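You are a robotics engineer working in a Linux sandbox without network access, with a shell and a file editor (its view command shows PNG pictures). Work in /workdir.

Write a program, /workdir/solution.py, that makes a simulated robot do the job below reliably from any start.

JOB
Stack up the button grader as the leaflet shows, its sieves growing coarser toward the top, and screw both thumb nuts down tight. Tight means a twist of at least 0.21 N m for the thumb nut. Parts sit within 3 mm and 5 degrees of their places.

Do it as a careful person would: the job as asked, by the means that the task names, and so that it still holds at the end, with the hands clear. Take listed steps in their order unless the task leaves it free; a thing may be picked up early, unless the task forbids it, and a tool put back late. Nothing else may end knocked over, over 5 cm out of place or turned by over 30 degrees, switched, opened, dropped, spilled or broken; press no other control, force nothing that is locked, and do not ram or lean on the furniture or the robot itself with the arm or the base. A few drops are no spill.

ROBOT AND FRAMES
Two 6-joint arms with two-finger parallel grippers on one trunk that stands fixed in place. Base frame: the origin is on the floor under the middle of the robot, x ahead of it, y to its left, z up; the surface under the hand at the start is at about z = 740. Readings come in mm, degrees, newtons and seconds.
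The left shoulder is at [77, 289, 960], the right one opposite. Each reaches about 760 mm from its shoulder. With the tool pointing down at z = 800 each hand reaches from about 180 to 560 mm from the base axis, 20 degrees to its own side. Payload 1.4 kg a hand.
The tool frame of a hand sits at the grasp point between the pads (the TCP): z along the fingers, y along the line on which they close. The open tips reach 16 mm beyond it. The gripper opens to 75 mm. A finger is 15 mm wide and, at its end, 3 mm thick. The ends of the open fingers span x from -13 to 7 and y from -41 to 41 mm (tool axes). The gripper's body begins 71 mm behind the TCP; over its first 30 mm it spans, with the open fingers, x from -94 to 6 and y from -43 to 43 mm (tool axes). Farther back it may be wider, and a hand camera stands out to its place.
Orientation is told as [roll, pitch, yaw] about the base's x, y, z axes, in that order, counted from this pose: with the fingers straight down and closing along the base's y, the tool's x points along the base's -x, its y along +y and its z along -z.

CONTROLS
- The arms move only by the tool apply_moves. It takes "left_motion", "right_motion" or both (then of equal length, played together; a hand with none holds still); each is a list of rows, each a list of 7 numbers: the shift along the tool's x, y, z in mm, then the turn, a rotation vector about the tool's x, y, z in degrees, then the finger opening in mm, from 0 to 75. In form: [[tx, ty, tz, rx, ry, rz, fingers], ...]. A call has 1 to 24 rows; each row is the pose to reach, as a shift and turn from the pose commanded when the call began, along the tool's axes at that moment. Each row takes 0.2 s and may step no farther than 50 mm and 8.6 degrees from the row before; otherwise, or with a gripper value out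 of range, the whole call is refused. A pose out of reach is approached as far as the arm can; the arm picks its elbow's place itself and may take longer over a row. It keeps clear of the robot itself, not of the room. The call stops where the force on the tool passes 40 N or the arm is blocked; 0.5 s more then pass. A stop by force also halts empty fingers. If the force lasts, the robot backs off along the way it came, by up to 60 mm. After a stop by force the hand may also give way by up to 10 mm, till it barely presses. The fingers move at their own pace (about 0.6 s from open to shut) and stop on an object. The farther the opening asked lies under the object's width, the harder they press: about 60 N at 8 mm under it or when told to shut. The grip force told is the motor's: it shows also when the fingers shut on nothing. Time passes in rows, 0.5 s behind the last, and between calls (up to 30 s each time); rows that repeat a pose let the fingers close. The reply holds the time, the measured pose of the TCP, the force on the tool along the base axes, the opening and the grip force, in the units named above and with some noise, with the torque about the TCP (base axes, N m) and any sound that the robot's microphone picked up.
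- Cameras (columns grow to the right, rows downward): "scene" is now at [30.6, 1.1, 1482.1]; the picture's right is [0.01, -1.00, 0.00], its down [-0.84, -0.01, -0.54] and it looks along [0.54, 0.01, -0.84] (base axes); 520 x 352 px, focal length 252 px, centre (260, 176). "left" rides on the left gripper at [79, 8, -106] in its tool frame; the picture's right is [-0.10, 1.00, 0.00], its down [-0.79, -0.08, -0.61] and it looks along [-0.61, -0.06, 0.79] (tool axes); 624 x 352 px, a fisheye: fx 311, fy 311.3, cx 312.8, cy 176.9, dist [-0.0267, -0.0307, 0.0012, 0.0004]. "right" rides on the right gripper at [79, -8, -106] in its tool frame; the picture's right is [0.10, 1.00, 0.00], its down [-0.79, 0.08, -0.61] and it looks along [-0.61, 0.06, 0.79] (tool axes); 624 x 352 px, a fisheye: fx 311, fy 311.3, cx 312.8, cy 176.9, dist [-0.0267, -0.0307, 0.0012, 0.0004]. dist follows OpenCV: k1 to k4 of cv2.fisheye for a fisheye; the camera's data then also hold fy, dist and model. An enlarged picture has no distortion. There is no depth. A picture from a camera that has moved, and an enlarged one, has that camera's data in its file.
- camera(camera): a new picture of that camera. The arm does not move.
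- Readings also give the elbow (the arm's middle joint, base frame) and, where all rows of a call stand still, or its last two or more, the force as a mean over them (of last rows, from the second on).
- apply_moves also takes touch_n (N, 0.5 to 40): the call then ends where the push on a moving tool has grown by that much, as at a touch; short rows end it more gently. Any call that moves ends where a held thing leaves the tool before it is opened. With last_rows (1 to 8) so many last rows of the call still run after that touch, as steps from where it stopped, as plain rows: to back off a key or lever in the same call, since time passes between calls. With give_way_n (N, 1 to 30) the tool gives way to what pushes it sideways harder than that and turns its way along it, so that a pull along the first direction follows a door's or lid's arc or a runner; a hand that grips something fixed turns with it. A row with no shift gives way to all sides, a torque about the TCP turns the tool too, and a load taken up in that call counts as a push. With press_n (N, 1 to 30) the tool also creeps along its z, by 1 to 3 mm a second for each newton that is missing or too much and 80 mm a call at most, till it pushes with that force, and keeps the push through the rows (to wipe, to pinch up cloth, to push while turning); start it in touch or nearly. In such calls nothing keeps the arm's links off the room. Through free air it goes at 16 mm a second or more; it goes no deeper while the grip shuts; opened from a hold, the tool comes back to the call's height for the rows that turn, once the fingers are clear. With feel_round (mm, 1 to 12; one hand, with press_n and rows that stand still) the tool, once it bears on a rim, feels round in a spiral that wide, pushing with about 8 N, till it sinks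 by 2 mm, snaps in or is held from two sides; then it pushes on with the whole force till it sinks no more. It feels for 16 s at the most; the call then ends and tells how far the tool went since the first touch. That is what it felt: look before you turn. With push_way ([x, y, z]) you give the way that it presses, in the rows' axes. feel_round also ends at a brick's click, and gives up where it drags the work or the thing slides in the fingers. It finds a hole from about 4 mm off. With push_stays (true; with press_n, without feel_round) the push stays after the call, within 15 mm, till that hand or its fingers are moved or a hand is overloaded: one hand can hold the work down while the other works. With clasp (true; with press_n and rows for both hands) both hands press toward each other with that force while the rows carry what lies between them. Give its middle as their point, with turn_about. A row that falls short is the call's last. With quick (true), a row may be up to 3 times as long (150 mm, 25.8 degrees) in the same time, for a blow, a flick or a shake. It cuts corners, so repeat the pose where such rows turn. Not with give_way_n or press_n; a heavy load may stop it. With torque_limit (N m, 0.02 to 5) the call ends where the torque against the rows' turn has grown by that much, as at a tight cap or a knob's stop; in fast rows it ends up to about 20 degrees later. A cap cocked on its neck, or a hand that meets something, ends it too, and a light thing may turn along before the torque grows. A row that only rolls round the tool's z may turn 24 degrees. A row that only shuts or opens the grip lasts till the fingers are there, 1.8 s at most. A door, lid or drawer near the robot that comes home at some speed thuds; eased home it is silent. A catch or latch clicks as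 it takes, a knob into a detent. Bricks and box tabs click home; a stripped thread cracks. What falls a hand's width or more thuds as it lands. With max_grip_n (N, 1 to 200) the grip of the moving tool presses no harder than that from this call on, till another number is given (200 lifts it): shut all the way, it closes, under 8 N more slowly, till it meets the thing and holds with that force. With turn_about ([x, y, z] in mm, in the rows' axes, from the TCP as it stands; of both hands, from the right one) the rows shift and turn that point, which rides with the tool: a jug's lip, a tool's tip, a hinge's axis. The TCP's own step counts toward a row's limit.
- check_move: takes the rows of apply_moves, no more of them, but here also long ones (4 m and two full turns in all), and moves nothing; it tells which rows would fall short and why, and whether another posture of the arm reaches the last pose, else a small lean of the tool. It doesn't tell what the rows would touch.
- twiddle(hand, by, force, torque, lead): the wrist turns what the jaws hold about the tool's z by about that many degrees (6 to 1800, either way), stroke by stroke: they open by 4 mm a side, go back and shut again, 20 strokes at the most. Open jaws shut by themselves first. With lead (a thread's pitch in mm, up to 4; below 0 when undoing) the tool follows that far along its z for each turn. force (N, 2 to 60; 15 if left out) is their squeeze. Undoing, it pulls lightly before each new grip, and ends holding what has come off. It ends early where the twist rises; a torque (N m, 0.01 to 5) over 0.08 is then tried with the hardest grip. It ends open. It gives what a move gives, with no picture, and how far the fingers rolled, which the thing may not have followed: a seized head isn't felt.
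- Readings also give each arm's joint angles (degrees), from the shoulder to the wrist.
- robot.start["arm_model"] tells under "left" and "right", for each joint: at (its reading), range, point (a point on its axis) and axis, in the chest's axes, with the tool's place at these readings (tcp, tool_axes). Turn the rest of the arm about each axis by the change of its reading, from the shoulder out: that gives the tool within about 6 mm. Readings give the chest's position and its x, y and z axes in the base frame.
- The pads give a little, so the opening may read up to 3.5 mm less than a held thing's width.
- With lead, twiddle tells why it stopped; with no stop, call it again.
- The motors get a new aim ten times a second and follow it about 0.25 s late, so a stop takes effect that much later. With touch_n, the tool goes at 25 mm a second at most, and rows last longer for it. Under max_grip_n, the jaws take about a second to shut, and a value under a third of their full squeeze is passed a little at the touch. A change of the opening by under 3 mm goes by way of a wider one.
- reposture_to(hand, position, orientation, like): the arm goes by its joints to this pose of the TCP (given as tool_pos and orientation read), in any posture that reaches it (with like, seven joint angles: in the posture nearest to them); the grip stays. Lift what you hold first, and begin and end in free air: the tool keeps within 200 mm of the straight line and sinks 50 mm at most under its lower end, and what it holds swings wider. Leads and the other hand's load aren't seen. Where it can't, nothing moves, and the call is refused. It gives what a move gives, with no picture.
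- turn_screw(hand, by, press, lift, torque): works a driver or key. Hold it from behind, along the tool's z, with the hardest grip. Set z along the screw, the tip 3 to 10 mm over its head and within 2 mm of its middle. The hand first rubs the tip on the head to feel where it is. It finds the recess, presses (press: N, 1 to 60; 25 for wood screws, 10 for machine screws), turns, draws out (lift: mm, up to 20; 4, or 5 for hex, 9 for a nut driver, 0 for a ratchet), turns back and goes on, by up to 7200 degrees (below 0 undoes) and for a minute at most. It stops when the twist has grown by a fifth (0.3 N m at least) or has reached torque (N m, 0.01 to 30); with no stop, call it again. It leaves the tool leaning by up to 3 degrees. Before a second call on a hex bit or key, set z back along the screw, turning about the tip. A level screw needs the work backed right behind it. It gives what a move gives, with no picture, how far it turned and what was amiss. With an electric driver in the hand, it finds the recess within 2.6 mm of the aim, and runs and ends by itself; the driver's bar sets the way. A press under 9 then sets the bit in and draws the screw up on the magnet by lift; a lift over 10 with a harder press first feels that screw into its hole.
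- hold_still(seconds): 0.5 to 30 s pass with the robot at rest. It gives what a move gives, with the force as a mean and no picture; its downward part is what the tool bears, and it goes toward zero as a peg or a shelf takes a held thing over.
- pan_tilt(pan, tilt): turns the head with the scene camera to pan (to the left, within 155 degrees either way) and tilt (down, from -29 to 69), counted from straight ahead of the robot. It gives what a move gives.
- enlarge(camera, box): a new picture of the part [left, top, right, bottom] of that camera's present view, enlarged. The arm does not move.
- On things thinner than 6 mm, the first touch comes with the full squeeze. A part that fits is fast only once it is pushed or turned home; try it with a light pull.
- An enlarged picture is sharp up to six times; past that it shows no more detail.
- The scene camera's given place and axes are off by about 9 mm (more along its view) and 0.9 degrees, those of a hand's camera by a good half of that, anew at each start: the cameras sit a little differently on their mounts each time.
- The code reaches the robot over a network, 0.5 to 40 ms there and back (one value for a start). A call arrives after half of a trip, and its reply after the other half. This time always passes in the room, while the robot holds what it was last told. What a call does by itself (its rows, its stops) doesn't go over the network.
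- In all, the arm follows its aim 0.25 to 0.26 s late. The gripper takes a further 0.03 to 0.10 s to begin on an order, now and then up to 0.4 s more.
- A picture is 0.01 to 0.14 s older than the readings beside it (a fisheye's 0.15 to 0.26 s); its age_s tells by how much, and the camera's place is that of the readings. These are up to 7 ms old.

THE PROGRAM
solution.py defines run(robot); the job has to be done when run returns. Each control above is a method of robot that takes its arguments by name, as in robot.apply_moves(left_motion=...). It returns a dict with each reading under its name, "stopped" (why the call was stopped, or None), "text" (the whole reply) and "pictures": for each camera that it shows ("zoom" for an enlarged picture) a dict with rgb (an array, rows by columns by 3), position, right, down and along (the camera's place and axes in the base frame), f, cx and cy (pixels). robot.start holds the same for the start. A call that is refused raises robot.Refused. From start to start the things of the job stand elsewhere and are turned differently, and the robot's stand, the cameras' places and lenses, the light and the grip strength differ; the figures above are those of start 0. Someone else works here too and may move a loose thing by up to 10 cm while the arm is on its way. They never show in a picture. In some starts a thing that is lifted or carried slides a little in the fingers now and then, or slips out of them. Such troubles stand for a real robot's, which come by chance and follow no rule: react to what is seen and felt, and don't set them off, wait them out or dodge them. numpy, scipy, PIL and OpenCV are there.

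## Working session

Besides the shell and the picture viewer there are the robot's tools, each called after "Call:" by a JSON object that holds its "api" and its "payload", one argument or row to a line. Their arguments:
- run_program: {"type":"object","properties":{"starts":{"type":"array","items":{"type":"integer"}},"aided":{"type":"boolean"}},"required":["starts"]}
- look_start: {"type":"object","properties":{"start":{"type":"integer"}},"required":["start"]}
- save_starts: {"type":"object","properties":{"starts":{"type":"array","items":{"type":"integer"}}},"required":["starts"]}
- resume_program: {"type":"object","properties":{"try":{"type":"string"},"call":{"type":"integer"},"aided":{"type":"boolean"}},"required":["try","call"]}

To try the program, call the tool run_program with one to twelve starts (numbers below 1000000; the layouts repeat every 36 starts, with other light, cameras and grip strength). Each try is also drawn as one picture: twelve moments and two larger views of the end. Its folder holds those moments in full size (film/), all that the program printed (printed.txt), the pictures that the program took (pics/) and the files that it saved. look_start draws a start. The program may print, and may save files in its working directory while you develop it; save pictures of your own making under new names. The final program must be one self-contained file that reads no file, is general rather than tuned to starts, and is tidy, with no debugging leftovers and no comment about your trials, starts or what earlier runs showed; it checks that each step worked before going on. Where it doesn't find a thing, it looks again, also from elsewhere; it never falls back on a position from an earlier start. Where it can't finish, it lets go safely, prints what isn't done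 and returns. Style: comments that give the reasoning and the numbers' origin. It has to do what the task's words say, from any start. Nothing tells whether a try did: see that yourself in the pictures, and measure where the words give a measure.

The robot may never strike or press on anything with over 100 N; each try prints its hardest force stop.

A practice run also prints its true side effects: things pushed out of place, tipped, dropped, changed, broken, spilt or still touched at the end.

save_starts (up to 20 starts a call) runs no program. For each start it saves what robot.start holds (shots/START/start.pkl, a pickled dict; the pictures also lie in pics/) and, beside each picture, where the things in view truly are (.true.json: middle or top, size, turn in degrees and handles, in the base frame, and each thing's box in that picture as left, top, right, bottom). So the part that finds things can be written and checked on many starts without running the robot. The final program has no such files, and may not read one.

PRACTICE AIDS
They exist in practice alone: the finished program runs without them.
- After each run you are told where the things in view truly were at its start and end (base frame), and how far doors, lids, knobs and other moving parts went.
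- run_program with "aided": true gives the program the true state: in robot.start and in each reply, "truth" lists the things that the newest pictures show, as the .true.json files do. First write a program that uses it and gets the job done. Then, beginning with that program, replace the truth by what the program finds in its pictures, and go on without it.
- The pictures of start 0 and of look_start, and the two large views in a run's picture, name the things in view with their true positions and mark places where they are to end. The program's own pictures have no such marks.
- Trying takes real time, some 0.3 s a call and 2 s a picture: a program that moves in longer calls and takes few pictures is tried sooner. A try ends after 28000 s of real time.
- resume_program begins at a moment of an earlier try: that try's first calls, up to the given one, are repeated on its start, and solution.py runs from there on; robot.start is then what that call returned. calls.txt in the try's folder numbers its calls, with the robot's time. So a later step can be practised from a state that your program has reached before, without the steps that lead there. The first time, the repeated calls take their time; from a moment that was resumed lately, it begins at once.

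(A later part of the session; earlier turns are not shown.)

```bash
cd /workdir/dev; cat src/10_geometry.py src/20_belief.py
```

```text
"""Stack up the button grader as its leaflet shows and screw both thumb nuts down tight.

The parts fit within about a millimetre, while the arms' readings are off by ten times that
and their joints are soft and sticky. So the program rests on three things:

* one Kalman filter over the places of all parts and the errors of arms and cameras, fed by
  fitting the parts' outlines to the pictures (Belief, Eyes);
* a servo that leads each joint's command by that joint's friction (Arm);
* a planner that picks hand, grip and way for each part from a clearance model (Room).

Lengths are in mm, angles in degrees, forces in N. Poses are 4 x 4 matrices.
"""
import itertools
import math
from collections import namedtuple
from contextlib import contextmanager, suppress

import cv2
import numpy as np
from scipy.linalg import block_diag, eigvalsh
from scipy.spatial import ConvexHull
from scipy.spatial.transform import Rotation

TABLE = 740.0                     # height of the table top, from the task
DOWN = np.diag([-1.0, 1.0, -1.0])  # the tool's axes at roll = pitch = yaw = 0, from the task


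class Trouble(Exception):
    """A step did not work; the text says what was seen or felt."""


class OutOfReach(Trouble):
    """An arm cannot take a pose."""


# ---------------------------------------------------------------------------------- geometry

def pose(place=(0, 0, 0), axes=np.eye(3)):
    result = np.eye(4)
    result[:3, :3], result[:3, 3] = axes, place
    return result


def turn(vector):
    return cv2.Rodrigues(np.radians(np.asarray(vector, float)))[0]


def spin(angle):
    return pose(axes=turn([0, 0, angle]))


def nudge(step):
    """The pose for a shift and a rotation vector, six numbers in all."""
    return pose(step[:3], turn(step[3:]))


def inverse(poses):
    return np.linalg.inv(poses)


def gap(start, end):
    """Shift and rotation vector from one pose to another, in the axes they are given in."""
    swing = end[..., :3, :3] @ np.swapaxes(start[..., :3, :3], -1, -2)
    angles = Rotation.from_matrix(swing.reshape(-1, 3, 3)).as_rotvec(degrees=True)
    return np.concatenate([end[..., :3, 3] - start[..., :3, 3],
                           angles.reshape(swing.shape[:-1])], axis=-1)


def shifted(start, step):
    """The pose moved by a shift, and turned by a rotation vector, in the outer axes."""
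    axes = turn(step[3:]) @ start[:3, :3] if len(step) > 3 else start[:3, :3]
    return pose(start[:3, 3] + step[:3], axes)


def raised(poses, height):
    result = np.array(poses)
    result[..., 2, 3] += height
    return result


def carry(poses, points):
    return np.asarray(points) @ np.swapaxes(poses[..., :3, :3], -1, -2) + poses[..., None, :3, 3]


def length(vectors):
    return np.linalg.norm(vectors, axis=-1)


def unit(vectors):
    return vectors / (length(vectors)[..., None] + 1e-12)


def skew(vector):
    return np.cross(np.eye(3), vector)


def transfer(offset):
    """How a small move of a frame shows in a frame fixed to it, each in its own axes."""
    back = offset[:3, :3].T
    return np.block([[back, -np.radians(back @ skew(offset[:3, 3]))], [np.zeros((3, 3)), back]])


def aimed(heading, pitch):
    """Tool axes with the fingers leaning by pitch from straight down toward heading."""
    return turn([0, 0, heading]) @ turn([0, -pitch, 0]) @ DOWN


def yaw_of(place):
    return math.degrees(math.atan2(place[1, 0], place[0, 0]))


def tilt_of(place):
    return math.degrees(math.acos(min(1.0, place[2, 2])))


def on_table(place):
    return place[2, 3] < TABLE + 5


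def levelled(place):
    """The same place and yaw, but standing upright on the table."""
    return pose([place[0, 3], place[1, 3], TABLE]) @ spin(yaw_of(place))


class Tube:
    """An upright tube, or with no bore a cylinder, whose axis stands at x."""

    def __init__(self, bore, radius, bottom, top, x=0.0):
        self.bore, self.radius, self.bottom, self.top, self.x = bore, radius, bottom, top, x

    def pierced(self, points, rays, first, last, skin):
        """Which of the rays pass more than skin deep through it between first and last."""
        rise = np.where(abs(rays[:, 2]) < 1e-9, 1e-9, rays[:, 2])
        low = (self.bottom + skin - points[:, 2]) / rise
        high = (self.top - skin - points[:, 2]) / rise
        enter = np.maximum(np.minimum(low, high), first)
        leave = np.minimum(np.maximum(low, high), last)
        flat, along = points[:, :2] - [self.x, 0], rays[:, :2]
        nearest = np.clip(-(flat * along).sum(1) / ((along ** 2).sum(1) + 1e-12), enter, leave)
        near, *ends = (length(flat + t[:, None] * along) for t in (nearest, enter, leave))
        return ((enter <= leave) & (near < self.radius - skin)
                & (np.maximum(*ends) > self.bore + skin))

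    def distance(self, points):
        radius = np.hypot(points[..., 0] - self.x, points[..., 1])
        side = np.maximum(radius - self.radius, self.bore - radius if self.bore else -np.inf)
        end = np.maximum(points[..., 2] - self.top, self.bottom - points[..., 2])
        return np.where((side > 0) & (end > 0), np.hypot(side, end), np.maximum(side, end))


class Hull:
    """The convex solid around some corners."""

    def __init__(self, corners):
        planes = np.unique(ConvexHull(corners).equations.round(6), axis=0)
        self.normals, self.offsets = planes[:, :3].T, planes[:, 3]

    def pierced(self, points, rays, first, last, skin):
        slope = rays @ self.normals
        slope[abs(slope) < 1e-9] = 1e-9
        crossing = -(points @ self.normals + self.offsets + skin) / slope
        return (np.where(slope < 0, crossing, first).max(1).clip(first)
                <= np.where(slope > 0, crossing, last).min(1).clip(None, last))

    def distance(self, points):
        """Exact for a box, whose faces meet at right angles."""
        over = points @ self.normals + self.offsets
        return length(over.clip(0)) + over.max(-1).clip(None, 0)


class Posed:
    """A solid in another pose."""

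    def __init__(self, solid, place):
        self.solid, self.back = solid, inverse(place)

    def pierced(self, points, rays, *limits):
        return self.solid.pierced(carry(self.back, points), rays @ self.back[:3, :3].T, *limits)

    def distance(self, points):
        return self.solid.distance(carry(self.back, points))


def block(xs, ys, zs):
    return Hull(list(itertools.product(xs, ys, zs)))


def rectangle(x, y, z):
    corners = [(x, y, z), (-x, y, z), (-x, -y, z), (x, -y, z)]
    return list(zip(corners, corners[1:] + corners[:1]))


def pierced(solids, points, rays, first, last, skin):
    return np.any([solid.pierced(points, rays, first, last, skin) for solid in solids], axis=0)


class Shape:
    """What a thing looks like and where it is solid, z counted from its underside.

    Its edges are rings (x, radius, z), the two flanks of upright walls (x, radius, bottom, top)
    and straight lines. Only the solids in `painted` show its colour: bare metal flanks mirror
    the table. A shape that is not round is the same only after the turns listed in `faces`.
    """

    def __init__(self, colour, radius, height, solids, painted, rings=(), walls=(), lines=(),
                 handling=None, faces=()):
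        self.colour, self.radius, self.height, self.handling = colour, radius, height, handling
        self.solids, self.painted, self.faces = solids, painted, faces
        self.rings, self.walls, self.lines = rings, walls, lines
        self.upright, self.lie = self, np.eye(4)

    def edges(self, eye, spacing):
        """Points along the edges as seen from eye, and the edges' directions there."""
        points, ways, lines = [], [], list(self.lines)
        for x, radius, z in self.rings:
            a = np.linspace(0, 2 * np.pi, int(2 * np.pi * radius / spacing) + 3, endpoint=False)
            points.append(np.c_[x + radius * np.cos(a), radius * np.sin(a), z + 0 * a])
            ways.append(np.c_[-np.sin(a), np.cos(a), 0 * a])
        for x, radius, bottom, top in self.walls:
            toward = math.atan2(eye[1], eye[0] - x)
            spread = math.acos(min(1.0, radius / math.hypot(eye[0] - x, eye[1])))
            for a in (toward - spread, toward + spread):
                foot = x + radius * math.cos(a), radius * math.sin(a)
                lines.append(((*foot, bottom), (*foot, top)))
        for start, end in np.array(lines, float):
            count = int(length(end - start) / spacing) + 1
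            points.append(start + (np.arange(count)[:, None] + 0.5) / count * (end - start))
            ways.append(np.tile(unit(end - start), (count, 1)))
        return np.vstack(points), np.vstack(ways)


class Fallen(Shape):
    """A round shape that lies tipped by `tilt`, its top toward -x. One turn up makes it `upper`."""

    def __init__(self, upper, tilt):
        upright, axes = upper.upright, turn([0, -tilt, 0])
        ends = [axes[2] @ [side * r, 0, z] for _, r, z in upright.rings for side in (1, -1)]
        x, _, z = axes[:, 2] * upright.handling.height
        lie, height = pose([-x, 0, -min(ends)], axes), max(z - min(ends), 8)
        # The fingertips, which reach 16 mm beyond the TCP, have to stay clear of the table.
        handling = upright.handling._replace(height=height,
                                             depth=max(upright.handling.depth, 20 - height))
        super().__init__(upright.colour, upright.radius + 2, np.ptp(ends),
                         [Posed(solid, lie) for solid in upright.solids],
                         [Posed(solid, lie) for solid in upright.painted],
                         handling=handling, faces=(0,) if tilt < 180 else ())
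        self.upright, self.upper, self.lie = upright, upper, lie

    def edges(self, eye, spacing):
        points, ways = self.upright.edges(carry(inverse(self.lie), [eye])[0], spacing)
        return carry(self.lie, points), ways @ self.lie[:3, :3].T


# --------------------------------------------------------------------------------- the parts
# All sizes were measured by fitting these outlines to close pictures of the parts.

ROD_X, ROD_TOP = 67.0, 175.0
THREAD, CATCH = 1.25, 6.4   # the rods' pitch, and how far above its collar a nut's thread takes


# How a part is taken: beside its axis by `aside`, with the spot of the pads that lies `depth`
# beyond the TCP at `height`; it is `width` thick there and the fingers come down `play` wider.
# It weighs `weight`, and meets its seat (a bore's rim or a rod's tip) `entry` above its place.
Handling = namedtuple('Handling', 'aside height depth width play squeeze weight entry')


def tray(colour, bare=False):
    """A sieve or the pan: a wall on a spigot that enters the bore below with 0.5 mm of play."""
    return Shape(colour, 50, 31,
                 [Tube(46.5, 50, 7, 30.2), Tube(47.5, 50, 7, 31), Tube(0, 46, 0, 7)],
                 [Tube(0, 50, 30.99, 31)] if bare else [Tube(0, 50, 7, 31), Tube(0, 46, 0, 7)],
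                 rings=[(0, 50, 31), (0, 47.5, 31), (0, 46.5, 30), (0, 50, 7), (0, 46, 0)],
                 walls=[(0, 50, 7, 31)], handling=Handling(48, 22, 8, 3.5, 14, 40, 0.6, 7))


PLATE = block((-84.9, 84.9), (-57.4, 57.4), (2, 12.8))
RODS = [Tube(0, 4, 0, ROD_TOP, x) for x in (ROD_X, -ROD_X)]
BASE = Shape('green', 102, ROD_TOP, [PLATE, Tube(46.75, 51.8, 12.8, 20.6), *RODS], [PLATE],
             rings=[(0, 52, 14), (0, 51.8, 20.6), (0, 46.75, 20.6), (ROD_X, 3.3, ROD_TOP),
                    (-ROD_X, 3.3, ROD_TOP)],
             walls=[(x, 3.78, 14, 172) for x in (ROD_X, -ROD_X)],
             lines=rectangle(84.9, 57.4, 12.8) + rectangle(84.9, 57.4, 2),
             handling=Handling(0, 98, 4, 8, 24, 30, 0, 0))      # only ever dragged, by a rod
LID = Shape('white', 50, 35, [Tube(0, 50, 7, 10), Tube(0, 46, 0, 7), Tube(0, 8, 0, 34)],
            [Tube(0, 50, 7, 10)], rings=[(0, 50, 10), (0, 50, 7), (0, 46, 0)],
            walls=[(0, 8, 10, 33)],
            handling=Handling(0, 25, 7, 16, 20, 40, 0.6, 7))
BAR = Shape('grey', 85, 12, [block((-83, 83), (-16, 16), (0, 12))],
            [block((-83, 83), (-16, 16), (11.9, 12))],
            rings=[(0, 10, 12), (ROD_X, 5.4, 12), (-ROD_X, 5.4, 12)],
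            lines=rectangle(83, 16, 12) + rectangle(83, 16, 0)
            + [((x, y, 0), (x, y, 12)) for x in (83, -83) for y in (16, -16)],
            handling=Handling(0, 7.5, 12, 32, 14, 50, 1.2, 31), faces=(0, 180))
COLLAR = Shape('dark', 11, 10, [Tube(4.5, 11, 1, 9), Tube(5.3, 11, 0, 10)],
               [Tube(0, 11, 0.2, 9.8)],
               rings=[(0, 11, 9.8), (0, 11, 0.2), (0, 5.3, 10), (0, 5.3, 0)],
               walls=[(0, 11, 0, 10)],
               handling=Handling(0, 7, 12, 22, 14, 25, 0.05, 19))
NUT_BODY = [Tube(0, 15.5, 9.4, 19.1), Tube(0, 13, 9.4, 21), Tube(0, 9.7, 0, 9.4)]
NUT = Shape('brass', 16, 21, NUT_BODY, NUT_BODY,
            rings=[(0, 13, 21), (0, 15.5, 19.1), (0, 15.5, 9.4), (0, 9.7, 0), (0, 4.8, 0)],
            walls=[(0, 15.5, 9.4, 19.1), (0, 9.7, 0, 9.4)],
            handling=Handling(0, 14.5, 8, 31, 14, 30, 0.4, 3))
# A small part that falls may stay on its rim; a nut also on its cap, or on both rim and hub.
NUT_ON_RIM = Fallen(NUT, 90)
FALLEN = {COLLAR: [Fallen(COLLAR, 90)], NUT: [NUT_ON_RIM, Fallen(NUT_ON_RIM, 180), Fallen(NUT, 58)]}

# The leaflet's order, each part with the height at which its underside is set down. The
# sieves' labels read 11 (pink), 14 (teal), 17 (orange) and 20 mm (purple): coarser to the top.
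STACK = [('catch pan', tray('grey', bare=True), 14), ('pink sieve', tray('pink'), 38),
         ('teal sieve', tray('teal'), 62), ('orange sieve', tray('orange'), 86),
         ('purple sieve', tray('purple'), 110), ('lid', LID, 134), ('clamp bar', BAR, 144.5),
         ('collar', COLLAR, 156.5), ('collar', COLLAR, 156.5),
         ('thumb nut', NUT, 166.5 + CATCH), ('thumb nut', NUT, 166.5 + CATCH)]


def gripper(width):
    """The fingers at an opening, in tool axes, from corners triangulated in hand pictures."""
    solids, lines = [], []
    for side in (1, -1):
        def corners(*points):
            return [(x, side * (width / 2 + y), z) for x, y, z in points]
        edge = corners((5.9, 0, 15.9), (5.9, 2.7, 15.9), (5.9, 7.6, -11.5), (6, 16.1, -31.6),
                       (6.8, 24.5, -53.6))
        tip = corners((-2.3, 0, 13), (-2.3, 2.5, 13))
        waist = corners((5.9, 0, -11.5), (-18, 0, -11.5), (-18, 5, -11.5)) + edge[2:3]
        root = corners((7, 25, -66), (4, 3, -66), (-53, 0, -66), (-53, 15, -66))
        solids += [Hull(edge[:2] + tip + waist), Hull(edge[3:] + waist + root)]
        lines += zip(edge, edge[1:])
    carriage = block((-94, 10), (-70, 70), (-101, -62))
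    return Shape('dark', 70, 0, solids + [carriage], solids, lines=lines)


# -------------------------------------------------------------------------------- the filter

class Belief:
    """Everything that is only roughly known, with one covariance over all its errors."""

    def __init__(self):
        self.items, self.cov = [], np.zeros((0, 0))

    def enrol(self, item, sigma):
        item.slots = slice(len(self.cov), len(self.cov) + len(sigma))
        self.cov = block_diag(self.cov, np.diag(np.square(sigma)))
        self.items.append(item)

    def save(self):
        return [item.value for item in self.items], self.cov.copy()

    def restore(self, saved, error=None):
        """Go back to a saved belief, corrected by error if one is given."""
        self.cov = saved[1].copy()
        for item, value in zip(self.items, saved[0]):
            item.value = value if error is None else item.corrected(value, error[item.slots])


class Frame:
    """A pose relative to a parent; its error is a small move in its own axes."""

    def __init__(self, belief, parent, value, sigma):
        self.belief, self.parent, self.value = belief, parent, value
        belief.enrol(self, sigma)

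    @staticmethod
    def corrected(value, error):
        return value @ nudge(error)

    def pose(self):
        return self.value if self.parent is None else self.parent.pose() @ self.value

    def jacobian(self):
        """How all errors of the belief move this frame."""
        if self.parent is None:
            result = np.zeros((6, len(self.belief.cov)))
        else:
            result = transfer(self.value) @ self.parent.jacobian()
        result[:, self.slots] += np.eye(6)
        return result

    def loosen(self, sigma, keep=1.0):
        """Become less sure by sigma, keeping only a share of the present error."""
        cov = self.belief.cov
        cov[self.slots] *= keep
        cov[:, self.slots] *= keep
        cov[self.slots, self.slots] += np.diag(np.square(sigma))

    def put(self, parent, value, sigma):
        self.parent, self.value = parent, value
        self.loosen(sigma, keep=0.0)


def loose(shift, angle):
    return np.array([shift] * 3 + [angle] * 3, float)


def sliding(shift, angle):
    """The doubt about a thing that stands flat on something."""
    return np.array([shift, shift, 0.05, 0.03, 0.03, angle])


class Part(Frame):
    """A piece of the grader. Its parent is nothing (on the table), a hand or the base."""

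    def __init__(self, belief, name, shape, level=0.0):
        super().__init__(belief, None, np.eye(4), np.zeros(6))
        self.name, self.shape, self.level = name, shape, level
        self.known = self.seated = self.maybe_fallen = False
```

```bash
cd /workdir/dev; cat src/30_eyes.py
```

```text
# ------------------------------------------------------------------------------------ seeing

# A pixel's tone is (log red/green, log blue/green, log brightness) less the same for the table's
# wood, which cancels each camera's cast and gain. In pictures of the parts, the hues of a paint
# lie along a short line: (one end, other end, radius, darkest, brightest). Black plastic has a
# second look where its flanks mirror the wood.
PAINTS = {'pink': [((0.42, 0.38), (0.8, 0.78), 0.16, -1.4, 0.4)],
          'purple': [((0, 0.5), (0, 0.92), 0.13, -1.4, 0.4)],
          'teal': [((-0.45, 0.02), (-1.35, 0.12), 0.11, -1.5, 0.3)],
          'orange': [((0.2, -0.33), (0.33, -1.05), 0.14, -1.4, 0.5)],
          'brass': [((0.05, -0.45), (0.13, -0.85), 0.19, -1.4, 0.7)],
          'grey': [((-0.21, 0.25), (-0.18, 0.22), 0.09, -0.6, 0.8)],
          'white': [((-0.19, 0.23), (-0.15, 0.19), 0.09, -0.25, 0.8)],
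          'green': [((-0.42, 0.2), (-0.21, 0.08), 0.08, -1.7, -0.15)],
          'dark': [((-0.19, 0.27), (-0.1, 0.14), 0.09, -3, -0.55),
                   ((-0.1, 0.14), (0, 0), 0.08, -3, -1.15)],
          'wood': [((-0.02, 0.02), (0.03, -0.03), 0.08, -0.6, 0.6)]}
GOOD_FIT = 0.5      # share of an outline on edges: true fits give about 0.85, false ones 0.3
FIRM_FIT = 0.68     # the same after a search among all edges, which lifts false ones to 0.55
SIZE_DOUBT = 0.35   # by so much a blurred rim may seem too wide or too narrow
SLIDE = np.array([2.5, 0.4, 2.5, 0.8, 3, 0.8])      # between the pads, a part moves along them
NUDGE = sliding(1.5, 1.0)                           # so far the work on it may shift the base

# The table is mapped in cells of 2 mm over all that the hands can reach.
CELL = 2.0
GRID = np.stack(np.meshgrid(np.arange(160, 800, CELL), np.arange(-540, 540, CELL),
                            indexing='ij'), axis=-1)


def camera_pose(picture):
    left, _, right = np.linalg.svd(np.c_[picture['right'], picture['down'], picture['along']])
    return pose(picture['position'], left @ right)


def sample(layer, pixels, blend=cv2.INTER_LINEAR, border=cv2.BORDER_REPLICATE):
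    pixels = pixels.astype(np.float32)
    return cv2.remap(layer, pixels[..., 0], pixels[..., 1], blend, borderMode=border)


class Camera(Frame):
    def __init__(self, belief, name, picture, parent, value, sigma):
        super().__init__(belief, parent, value, sigma)
        self.name, self.wood = name, None
        self.focal, self.size = picture['f'], np.array(picture['rgb'].shape[1::-1])
        self.fisheye = picture.get('model') == 'fisheye'

    def box(self, points):
        """The part of the plain picture that holds the points, at most six times enlarged.

        A fisheye's comes back square, and coarse if it takes in the picture's outer sixths.
        """
        local = carry(inverse(self.pose()), points)
        off_axis = np.arctan2(length(local[:, :2]), local[:, 2]).clip(0, 1.2)
        radius = self.focal * (off_axis if self.fisheye else np.tan(off_axis))
        reach = self.size / [3 if self.fisheye else 2, 2]
        pixels = (unit(local[:, :2]) * radius[:, None]).clip(-reach, reach)
        half = np.maximum(np.ptp(pixels, axis=0), self.size / 6) / 2
        half = np.minimum(half.max(), reach) if self.fisheye else half
        middle = ((pixels.min(0) + pixels.max(0)) / 2).clip(half - reach, reach - half)
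        return np.r_[self.size / 2 + middle - half, self.size / 2 + middle + half].tolist()


class Sight:
    """One enlarged, and so undistorted, picture."""

    def __init__(self, picture, camera):
        self.camera, self.focal = camera, picture['f']
        self.centre = np.array([picture['cx'], picture['cy']]) - 0.5
        self.image = cv2.GaussianBlur(picture['rgb'].astype(np.float32), (0, 0), 0.8)
        self.size = np.array(self.image.shape[1::-1])
        log = np.log(self.image + 12)
        tone = np.dstack([log[..., 0] - log[..., 1], log[..., 2] - log[..., 1], log.mean(-1)])
        if camera.wood is None:
            camera.wood = self.find_wood(tone[::4, ::4].reshape(-1, 3))
        self.tone, self.layers = tone - camera.wood, {}

    @staticmethod
    def find_wood(tones):
        """Close in on the commonest tone near that of pale wood under white light."""
        wood = np.float32([0.2, -0.28, 4.9])
        for radius in (0.2, 0.14, 0.1, 0.07):
            near = (length(tones[:, :2] - wood[:2]) < radius) & (tones[:, 2] > 4.2)
            if near.mean() > 0.05:
                wood = np.median(tones[near], axis=0)
                wood[2] = np.quantile(tones[near, 2], 0.75)     # some of it lies in shadow
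        return wood

    def painted(self, colour):
        """From 0 to 1, how well each pixel matches a paint."""
        if colour not in self.layers:
            layer, light = np.float32(0), self.tone[..., 2]
            for start, end, radius, darkest, brightest in PAINTS[colour]:
                hue, line = self.tone[..., :2] - np.float32(start), np.float32(end) - start
                along = np.clip(hue @ line / (line @ line), 0, 1)
                match = np.minimum(1.5 - length(hue - along[..., None] * line) / radius,
                                   1 + np.minimum(light - darkest, brightest - light) / 0.2)
                layer = np.maximum(layer, match.clip(0, 1))
            self.layers[colour] = np.float32(layer)
        return self.layers[colour]

    def pixels(self, local):
        return self.centre + self.focal * local[..., :2] / np.maximum(local[..., 2:], 1e-3)

    def from_above(self, colour, height):
        """A paint's matches laid out on the table's grid, for things of that height."""
        points = np.dstack([GRID, np.full(GRID.shape[:2], TABLE + height)])
        pixels = self.pixels(carry(inverse(self.camera.pose()), points)).clip(-9, 2000)
        return sample(self.painted(colour), pixels, border=cv2.BORDER_CONSTANT)


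class Outline:
    """Where a picture should show a thing's edges, and how they move with the thing."""

    def __init__(self, sight, thing, scene):
        self.sight, self.thing, shape = sight, thing, thing.shape
        self.held = isinstance(thing.parent, Gripper)
        place = thing.pose()
        self.seen = inverse(sight.camera.pose()) @ place
        eye = inverse(self.seen)[:3, 3]
        self.scale = sight.focal / length(eye)                  # pixels to the mm
        self.fine = max(2, round(0.7 * self.scale))             # flutes and bevels are that big
        points, ways = shape.edges(eye, max(9 / self.scale, 1.0))
        rays = eye - points
        side = unit(np.cross(ways, rays))
        outward = (pierced(shape.painted, points - 0.3 * side, rays, -9, 9, 0).astype(int)
                   - pierced(shape.painted, points + 0.3 * side, rays, -9, 9, 0))
        side[outward < 0] *= -1
        local = carry(self.seen, points)
        pixels = sight.pixels(local)
        keep = (local[:, 2] > 30) & ((pixels > 3) & (pixels < sight.size - 4)).all(1)
        keep &= ~pierced(shape.solids, points, rays, 0, 1, 0.25)
        for other, other_place in scene:
            if other is not thing and keep.any():
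                keep[keep] = ~self.hidden(points[keep], eye, other, inverse(other_place) @ place)
        self.border = outward[keep] != 0                        # paint on one side only
        self.in_view = self.border.sum() / max(1, (outward != 0).sum())
        across = (side[keep] @ self.seen[:3, :3].T)[:, :2]
        self.pixels, self.normals = pixels[keep], unit(across)
        gain = sight.focal / (local[keep, 2] * length(across))
        # Columns: the thing's six moves, then a swelling of its border by glare and blur.
        self.slopes = np.c_[gain[:, None] * side[keep],
                            gain[:, None] * np.radians(np.cross(points, side))[keep], self.border]

    @staticmethod
    def hidden(points, eye, other, into):
        points, eye = carry(into, points), carry(into, [eye])[0]
        rays, shape = eye - points, other.shape
        if isinstance(other, Part):
            if not Tube(0, shape.radius, 0, shape.height).pierced(points, rays, 0, 1, 0).any():
                return np.zeros(len(points), bool)
            return pierced(shape.solids, points, rays, 0, 1, 0.25)
        return pierced(shape.solids, points, rays, 0, 1, -1.5)  # fingers are known less well

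    def scan(self, reach):
        """Across each point in half pixels: the steps, the paint, the slope and its peaks."""
        steps = np.arange(-reach - 3, reach + 3.01, 0.5)
        lines = self.pixels[:, None] + steps[:, None] * self.normals[:, None]
        tones = sample(self.sight.image, lines, cv2.INTER_CUBIC)
        slope = length(tones[:, 7:-3] - tones[:, 3:-7]) / 2
        middle = slope[:, 1:-1]
        peak = (middle >= slope[:, :-2]) & (middle > slope[:, 2:]) & (middle > 1.5)
        return (steps[6:-6], sample(self.sight.painted(self.thing.shape.colour), lines), slope,
                peak * middle / (middle + 5))

    def likeliest_move(self, sigma):
        """The move that brings most points onto edges of any colour, and what share it gains.

        Random moves are tried, then ever smaller changes to the best of them.
        """
        steps, _, _, peaks = self.scan(50)
        near = np.max([np.roll(peaks, k, 1) * math.exp(-(k / self.fine / 1.5) ** 2)
                       for k in range(-3 * self.fine, 3 * self.fine + 1)], axis=0)

        def merit(moves):
            index = (2 * (moves @ self.slopes[:, :6].T - steps[0])).round().clip(0, len(steps) - 1)
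            return (near[np.arange(len(near)), index.astype(int)].mean(1)
                    - 0.004 * ((moves / sigma) ** 2).sum(1))
        dice, best = np.random.default_rng(0), np.zeros((30, 6))
        for share in (1, 0.4, 0.2, 0.1, 0.05):
            moves = np.r_[best, best.repeat(100, 0) + share * sigma * dice.normal(size=(3000, 6))]
            best = moves[np.argsort(-merit(moves))[:30]]
        return best[0], -np.diff(merit(best[0] * [[1], [0]]))[0]

    def search(self, reach):
        """Find the picture's edge near each point: its offset and how much to trust it.

        From far off only a step out of the thing's paint counts; from close by any edge does.
        """
        steps, paint, slope, peaks = self.scan(reach)
        step_out = np.clip(paint[:, 1:-11] - paint[:, 11:-1], 0, 1)
        close = reach <= self.fine + 1
        strength = peaks * np.where(self.border[:, None] & (not self.held),
                                    step_out + 0.15 * close, 0.4 * close)
        rows = np.arange(len(peaks))
        best = (strength * np.exp(-(steps / reach) ** 2)).argmax(1)
        before, top, after = (slope[rows, best + k] for k in range(3))
        self.trust = strength[rows, best]
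        self.offsets = steps[best] + np.clip(
            0.25 * (before - after) / np.minimum(before - 2 * top + after, -1e-6), -0.5, 0.5)
        self.inside = paint[:, :paint.shape[1] // 2].max(1)

    def score(self):
        """The share of the outline that lies on edges; less if the paint inside is wrong.

        A bar that has been pushed lengthwise still fits with its long sides. So the share is
        taken for that shift of the thing which the edges vouch for least.
        """
        if not len(self.pixels):
            return 0.0
        self.search(self.fine)
        hit = (self.trust > 0) & (abs(self.offsets) < 0.7 * self.fine)
        if self.held:
            return hit.mean()
        weights = np.where(self.border, 1, 0.55)            # inner edges are often too faint
        shifts = self.slopes[:, :2] * weights[:, None]
        floor = 0.02 * (shifts ** 2).sum() * np.eye(2)      # a shift that hardly shows is no loss
        share = eigvalsh((shifts.T * hit) @ shifts + hit.mean() * floor, shifts.T @ shifts + floor)
        return min(share[0], self.paint() + 0.3)

    def paint(self):
        """After a search: the share of the border that has the right paint inside."""
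        telling = self.border.sum() >= max(10, len(self.border) / 5)
        return (self.inside[self.border] > 0.25).mean() if telling else 1.0

    def contrast(self, reach):
        """For every shift of up to reach quarter-size pixels: paint inside less paint outside."""
        small = cv2.resize(self.sight.painted(self.thing.shape.colour), None, fx=0.25, fy=0.25,
                           interpolation=cv2.INTER_AREA)
        small = np.pad(small, reach + 4, mode='edge')
        total = np.zeros((2 * reach + 1,) * 2)
        for sign in (1, -1):
            spots = (self.pixels - sign * 7 * self.normals)[self.border]
            for x, y in ((spots + 0.5) // 4 + 4).astype(int):
                total += sign * small[y:y + 2 * reach + 1, x:x + 2 * reach + 1]
        return total


class Eyes:
    """Takes pictures and corrects the belief by them."""

    def __init__(self, robot, belief, parts):
        self.robot, self.belief, self.parts = robot, belief, parts
        self.grippers, self.table, self.clear = [], None, None

    def shoot(self, camera, points):
        reply = self.robot.enlarge(camera=camera.name, box=camera.box(points))
        return Sight(reply['pictures']['zoom'], camera)

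    @staticmethod
    def around(parts, margin):
        """The corners of a box about each part."""
        return np.vstack([carry(part.pose(), box_about(part.shape, margin)) for part in parts])

    def outlines(self, sight, things):
        scene = [(other, other.pose()) for other in self.parts if other.known]
        scene += [(hand, hand.pose()) for hand in self.grippers]
        return [Outline(sight, thing, scene) for thing in things]

    def doubt(self, sight, outlines):
        """How the belief's errors move each thing before the camera, and the covariance of that.

        To it comes what no belief explains: shapes true to a tenth of a millimetre, borders that
        swell or shrink by some tenths of a pixel, and so a doubt in the distance that size tells.
        """
        camera, links, noises = sight.camera.jacobian(), [], []
        for line in outlines:
            links += [line.thing.jacobian() - transfer(line.seen) @ camera, 0 * camera[:1]]
            depth = np.r_[inverse(line.seen)[:3, 3] * SIZE_DOUBT / line.thing.shape.radius, 0, 0, 0]
            noises += [np.diag(loose(0.08, 0.1) ** 2) + np.outer(depth, depth),
                       0.4 ** 2 + (0.12 * line.scale) ** 2]
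        link = np.vstack(links)
        return link, link @ self.belief.cov @ link.T + block_diag(*noises)

    def absorb(self, sight, things, guess=None):
        """An iterated Kalman update by the things' edges; gives each thing's score.

        With a guess at the first thing's error, only the edges close to that guess count.
        """
        belief, unsure = self.belief, 1.0
        saved, error = belief.save(), np.zeros(len(self.belief.cov))
        if guess is not None:
            error[things[0].slots], unsure = guess, 0.0
            belief.restore(saved, error)
        for round_ in range(10):
            outlines = [line for line in self.outlines(sight, things) if len(line.pixels)]
            if not outlines:
                belief.restore(saved)
                return dict.fromkeys(things, 0.0)
            link, spread = self.doubt(sight, outlines)
            slopes = block_diag(*(line.slopes for line in outlines))
            owner = np.repeat(np.arange(len(outlines)), [len(line.pixels) for line in outlines])
            blur = np.sqrt(((slopes @ spread) * slopes).sum(1))
            blur = np.array([np.quantile(blur[owner == k], 0.9) for k in range(len(outlines))])
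            fine = np.array([line.fine for line in outlines])
            reach = np.maximum(fine, np.clip(3 * blur, 3, 30) * unsure).round()
            if unsure == 1 and round_ == 0 and blur.min() > 5:
                # Too unsure to tell edges apart: first slide all outlines together.
                cells = int(min(3.5 * blur.max(), 160) / 4)
                total = sum(line.contrast(cells) for line in outlines)
                slide = 4 * (np.array(np.unravel_index(total.argmax(), total.shape))[::-1] - cells)
                offsets = np.concatenate([line.normals @ slide for line in outlines])
                trust, reach = np.ones(len(offsets)), np.full(len(outlines), 200.0)
            else:
                for line, far in zip(outlines, reach):
                    line.search(far)
                offsets = np.concatenate([line.offsets for line in outlines])
                trust = np.concatenate([line.trust for line in outlines])
                unsure *= 0.64
            prior, moves = -link @ error, np.zeros(len(spread))
            for narrow in (1.2, 0.6, 0.36, 0.24, 0.2):      # outliers count less and less
                miss = (offsets - slopes @ moves) / np.maximum(0.8, narrow * reach[owner])
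                weight = trust / (1 + miss ** 2) ** 2 / np.clip(0.15 * reach[owner], 0.5, 8) ** 2
                facts = slopes.T @ (weight[:, None] * slopes)
                blend = np.linalg.inv(np.eye(len(spread)) + facts @ spread)
                pull = blend @ (slopes.T @ (weight * offsets) - facts @ prior)
                moves = prior + spread @ pull
            error = saved[1] @ link.T @ pull
            belief.restore(saved, error)
            if round_ >= 2 and (reach == fine).all() and abs(slopes @ moves).mean() < 0.3:
                break
        cov = belief.cov - belief.cov @ link.T @ blend @ facts @ link @ belief.cov
        belief.cov = (cov + cov.T) / 2
        return {line.thing: line.score() for line in self.outlines(sight, things)}

    def recover(self, sight, part):
        """Fit a part afresh that is not quite where it should be; keep the fit if it is good."""
        saved = self.belief.save()
        for shift, angle in ((3, 3), (12, 8)):
            part.loosen(sliding(shift, angle) if part.parent is None else loose(shift / 2, angle))
            if self.absorb(sight, [part])[part] >= FIRM_FIT:
                return True
            self.belief.restore(saved)
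        return False

    def follow(self, sight, line, sigma):
        """Fit a part that may have moved by about sigma, by edges alone, as metal mirrors."""
        part, saved, fits = line.thing, self.belief.save(), []
        for size in (1, 0.5, 2):
            move, gain = line.likeliest_move(size * sigma)
            part.loosen(sigma / 20 + abs(move) * (gain > 0.1))
            fits.append((self.absorb(sight, [part], move)[part], self.belief.save()))
            self.belief.restore(saved)
            if fits[-1][0] > 0.85:
                break
        score, fit = max(fits, key=lambda fit: fit[0])
        if score >= FIRM_FIT:
            self.belief.restore(fit)
        return score >= FIRM_FIT

    def study(self, sight, wanted=()):
        """Fit all that a picture should show well enough; tells for each part if it fitted."""
        found, shown = {}, {}
        for line in self.outlines(sight, [part for part in self.parts if part.known]):
            part, enough = line.thing, line.border.sum() >= 10
            if part.shape is BASE and len(line.pixels) >= 30:      # its rods alone will do
                found[part] = self.follow(sight, line, NUDGE)
            if enough and line.held:
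                found[part] = self.follow(sight, line, SLIDE)
            elif enough and (line.in_view > 0.2 or part in wanted) and not found.get(part):
                shown[part] = line
        things, saved = list(shown), self.belief.save()
        scores = self.absorb(sight, things)
        fitted = [thing for thing in things if scores[thing] >= GOOD_FIT]
        if len(fitted) < len(things):
            self.belief.restore(saved)
            self.absorb(sight, fitted)
        for part, line in shown.items():
            found[part] = part in fitted
            if not (found[part] or part.seated) and (part in wanted or line.in_view > 0.6):
                found[part] = self.recover(sight, part)
                if not found[part] and part.parent is None and line.in_view > 0.6:
                    line.search(3)
                    part.known = line.paint() > 0.3     # else it has gone
        return found

    def map_table(self, sights):
        """Mark the bare wood, and as the table all that the largest stretch of it spans."""
        wood = np.max([sight.from_above('wood', 0) for sight in sights], axis=0)
        self.clear = cv2.blur(wood, (3, 3)) > 0.4
        broad = cv2.morphologyEx(np.uint8(self.clear), cv2.MORPH_OPEN, np.ones((9, 9)))
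        _, labels, sizes, _ = cv2.connectedComponentsWithStats(broad)
        if len(sizes) < 2:
            raise Trouble('the table is not to be seen')
        spots = cv2.findNonZero(np.uint8(labels == 1 + sizes[1:, cv2.CC_STAT_AREA].argmax()))
        self.table = cv2.fillConvexPoly(0 * broad, cv2.convexHull(spots), 1) > 0

    @staticmethod
    def stencil(part, yaw):
        """A part's painted top and a strip around it, as weights on the table's grid."""
        span = np.arange(-62, 63) * CELL
        spots = np.stack(np.meshgrid(span, span, indexing='ij'), -1)
        out = footprint(part, spin(yaw), spots)
        rim = 8 if 'sieve' in part.name else 99                 # the wood shows through a mesh
        inner, outer = (out < 0) & (out > -rim), (out > 6) & (out < 16)
        return np.float32(inner / inner.sum() - outer / outer.sum())

    def candidates(self, part, sights):
        """The likeliest places for a part that no known part takes up, best first."""
        shape = part.shape.upright
        height = {BASE: 13, LID: 10, NUT: 17}.get(shape, shape.height)

        def layer(colour, z):
            return np.max([sight.from_above(colour, z) for sight in sights], axis=0)
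        paint = layer(shape.colour, height)
        yaws = range(0, 180, 10) if shape in (BASE, BAR) else [0]
        match = np.array([cv2.filter2D(paint, -1, self.stencil(part, yaw)) for yaw in yaws])
        match *= cv2.dilate(np.uint8(self.table), np.ones((21, 21)))    # may overhang the edge
        if shape is LID:        # its black knob tells it from the pan
            match = (match + np.minimum(match, cv2.blur(layer('dark', 24), (7, 7)))) / 2
        for other in self.parts:
            if other.known and on_table(other.pose()):
                match[:, footprint(other) < min(shape.radius, 16) - 6] = 0
        for _ in range(4):
            k, i, j = np.unravel_index(match.argmax(), match.shape)
            if match[k, i, j] < 0.15:
                return
            yield pose([*GRID[i, j], TABLE]) @ spin(yaws[k])
            match[:, length(GRID - GRID[i, j]) < 25] = 0

    def settle(self, part, place, sight):
        """Fit a part near a place on the table, if need be in every way that it may have fallen."""
        saved, before, upright, fits = self.belief.save(), part.shape, part.shape.upright, []
        for part.shape in [upright, *(FALLEN[upright] if part.maybe_fallen else [])]:
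            fallen = part.shape is not upright
            for yaw in range(0, 360, 30) if fallen and part.shape.faces else [0]:
                part.put(None, place @ spin(yaw), sliding(6, 12 if fallen else 6))
                score = self.absorb(sight, [part])[part] - 0.03 * fallen
                fits.append((score, part.shape, self.belief.save()))
                self.belief.restore(saved)
        score, shape, fit = max(fits, key=lambda fit: fit[0])
        NOTE('settle', part.name, LIES(fits))
        part.known = score >= GOOD_FIT
        part.shape = shape if part.known else before
        self.belief.restore(fit if part.known else saved)

    def find(self, part, sights):
        """Try the likely places of a part and its last one, each in a close picture."""
        last_seen = [levelled(part.pose())] if part.pose()[2, 3] else []
        part.maybe_fallen = bool(last_seen) and part.shape.upright in FALLEN
        for place in [*self.candidates(part, sights), *last_seen]:
            if not part.known:
                if place[:3, 0] @ part.pose()[:3, 0] < 0:       # keep the base's two rods apart
                    place = place @ spin(180)
                corners = carry(place, box_about(part.shape, 25))
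                self.settle(part, place, self.shoot(sights[0].camera, corners))


def box_about(shape, margin):
    x, y = shape.radius + margin, (16 if shape is BAR else shape.radius) + margin
    return list(itertools.product((-x, x), (-y, y), (-margin / 2, shape.height + margin / 2)))


def footprint(part, place=None, points=GRID, spread=False):
    """How far spots on the table lie outside a part's ground plan.

    With spread the plan takes in what the part hides from the scene camera, some 0.6 of its
    height behind it.
    """
    place = part.pose() if place is None else place
    if spread:
        behind = 0.6 * min(part.shape.height, 35) * unit(place[:2, 3])
        return np.minimum(footprint(part, place, points), footprint(part, place, points - behind))
    local = (points - place[:2, 3]) @ place[:2, :2]
    if part.shape in (BASE, BAR):
        over = abs(local) - ([85, 57.5] if part.shape is BASE else [83, 16])
        return length(over.clip(0)) + over.max(-1).clip(None, 0)
    return length(local) - part.shape.radius
```

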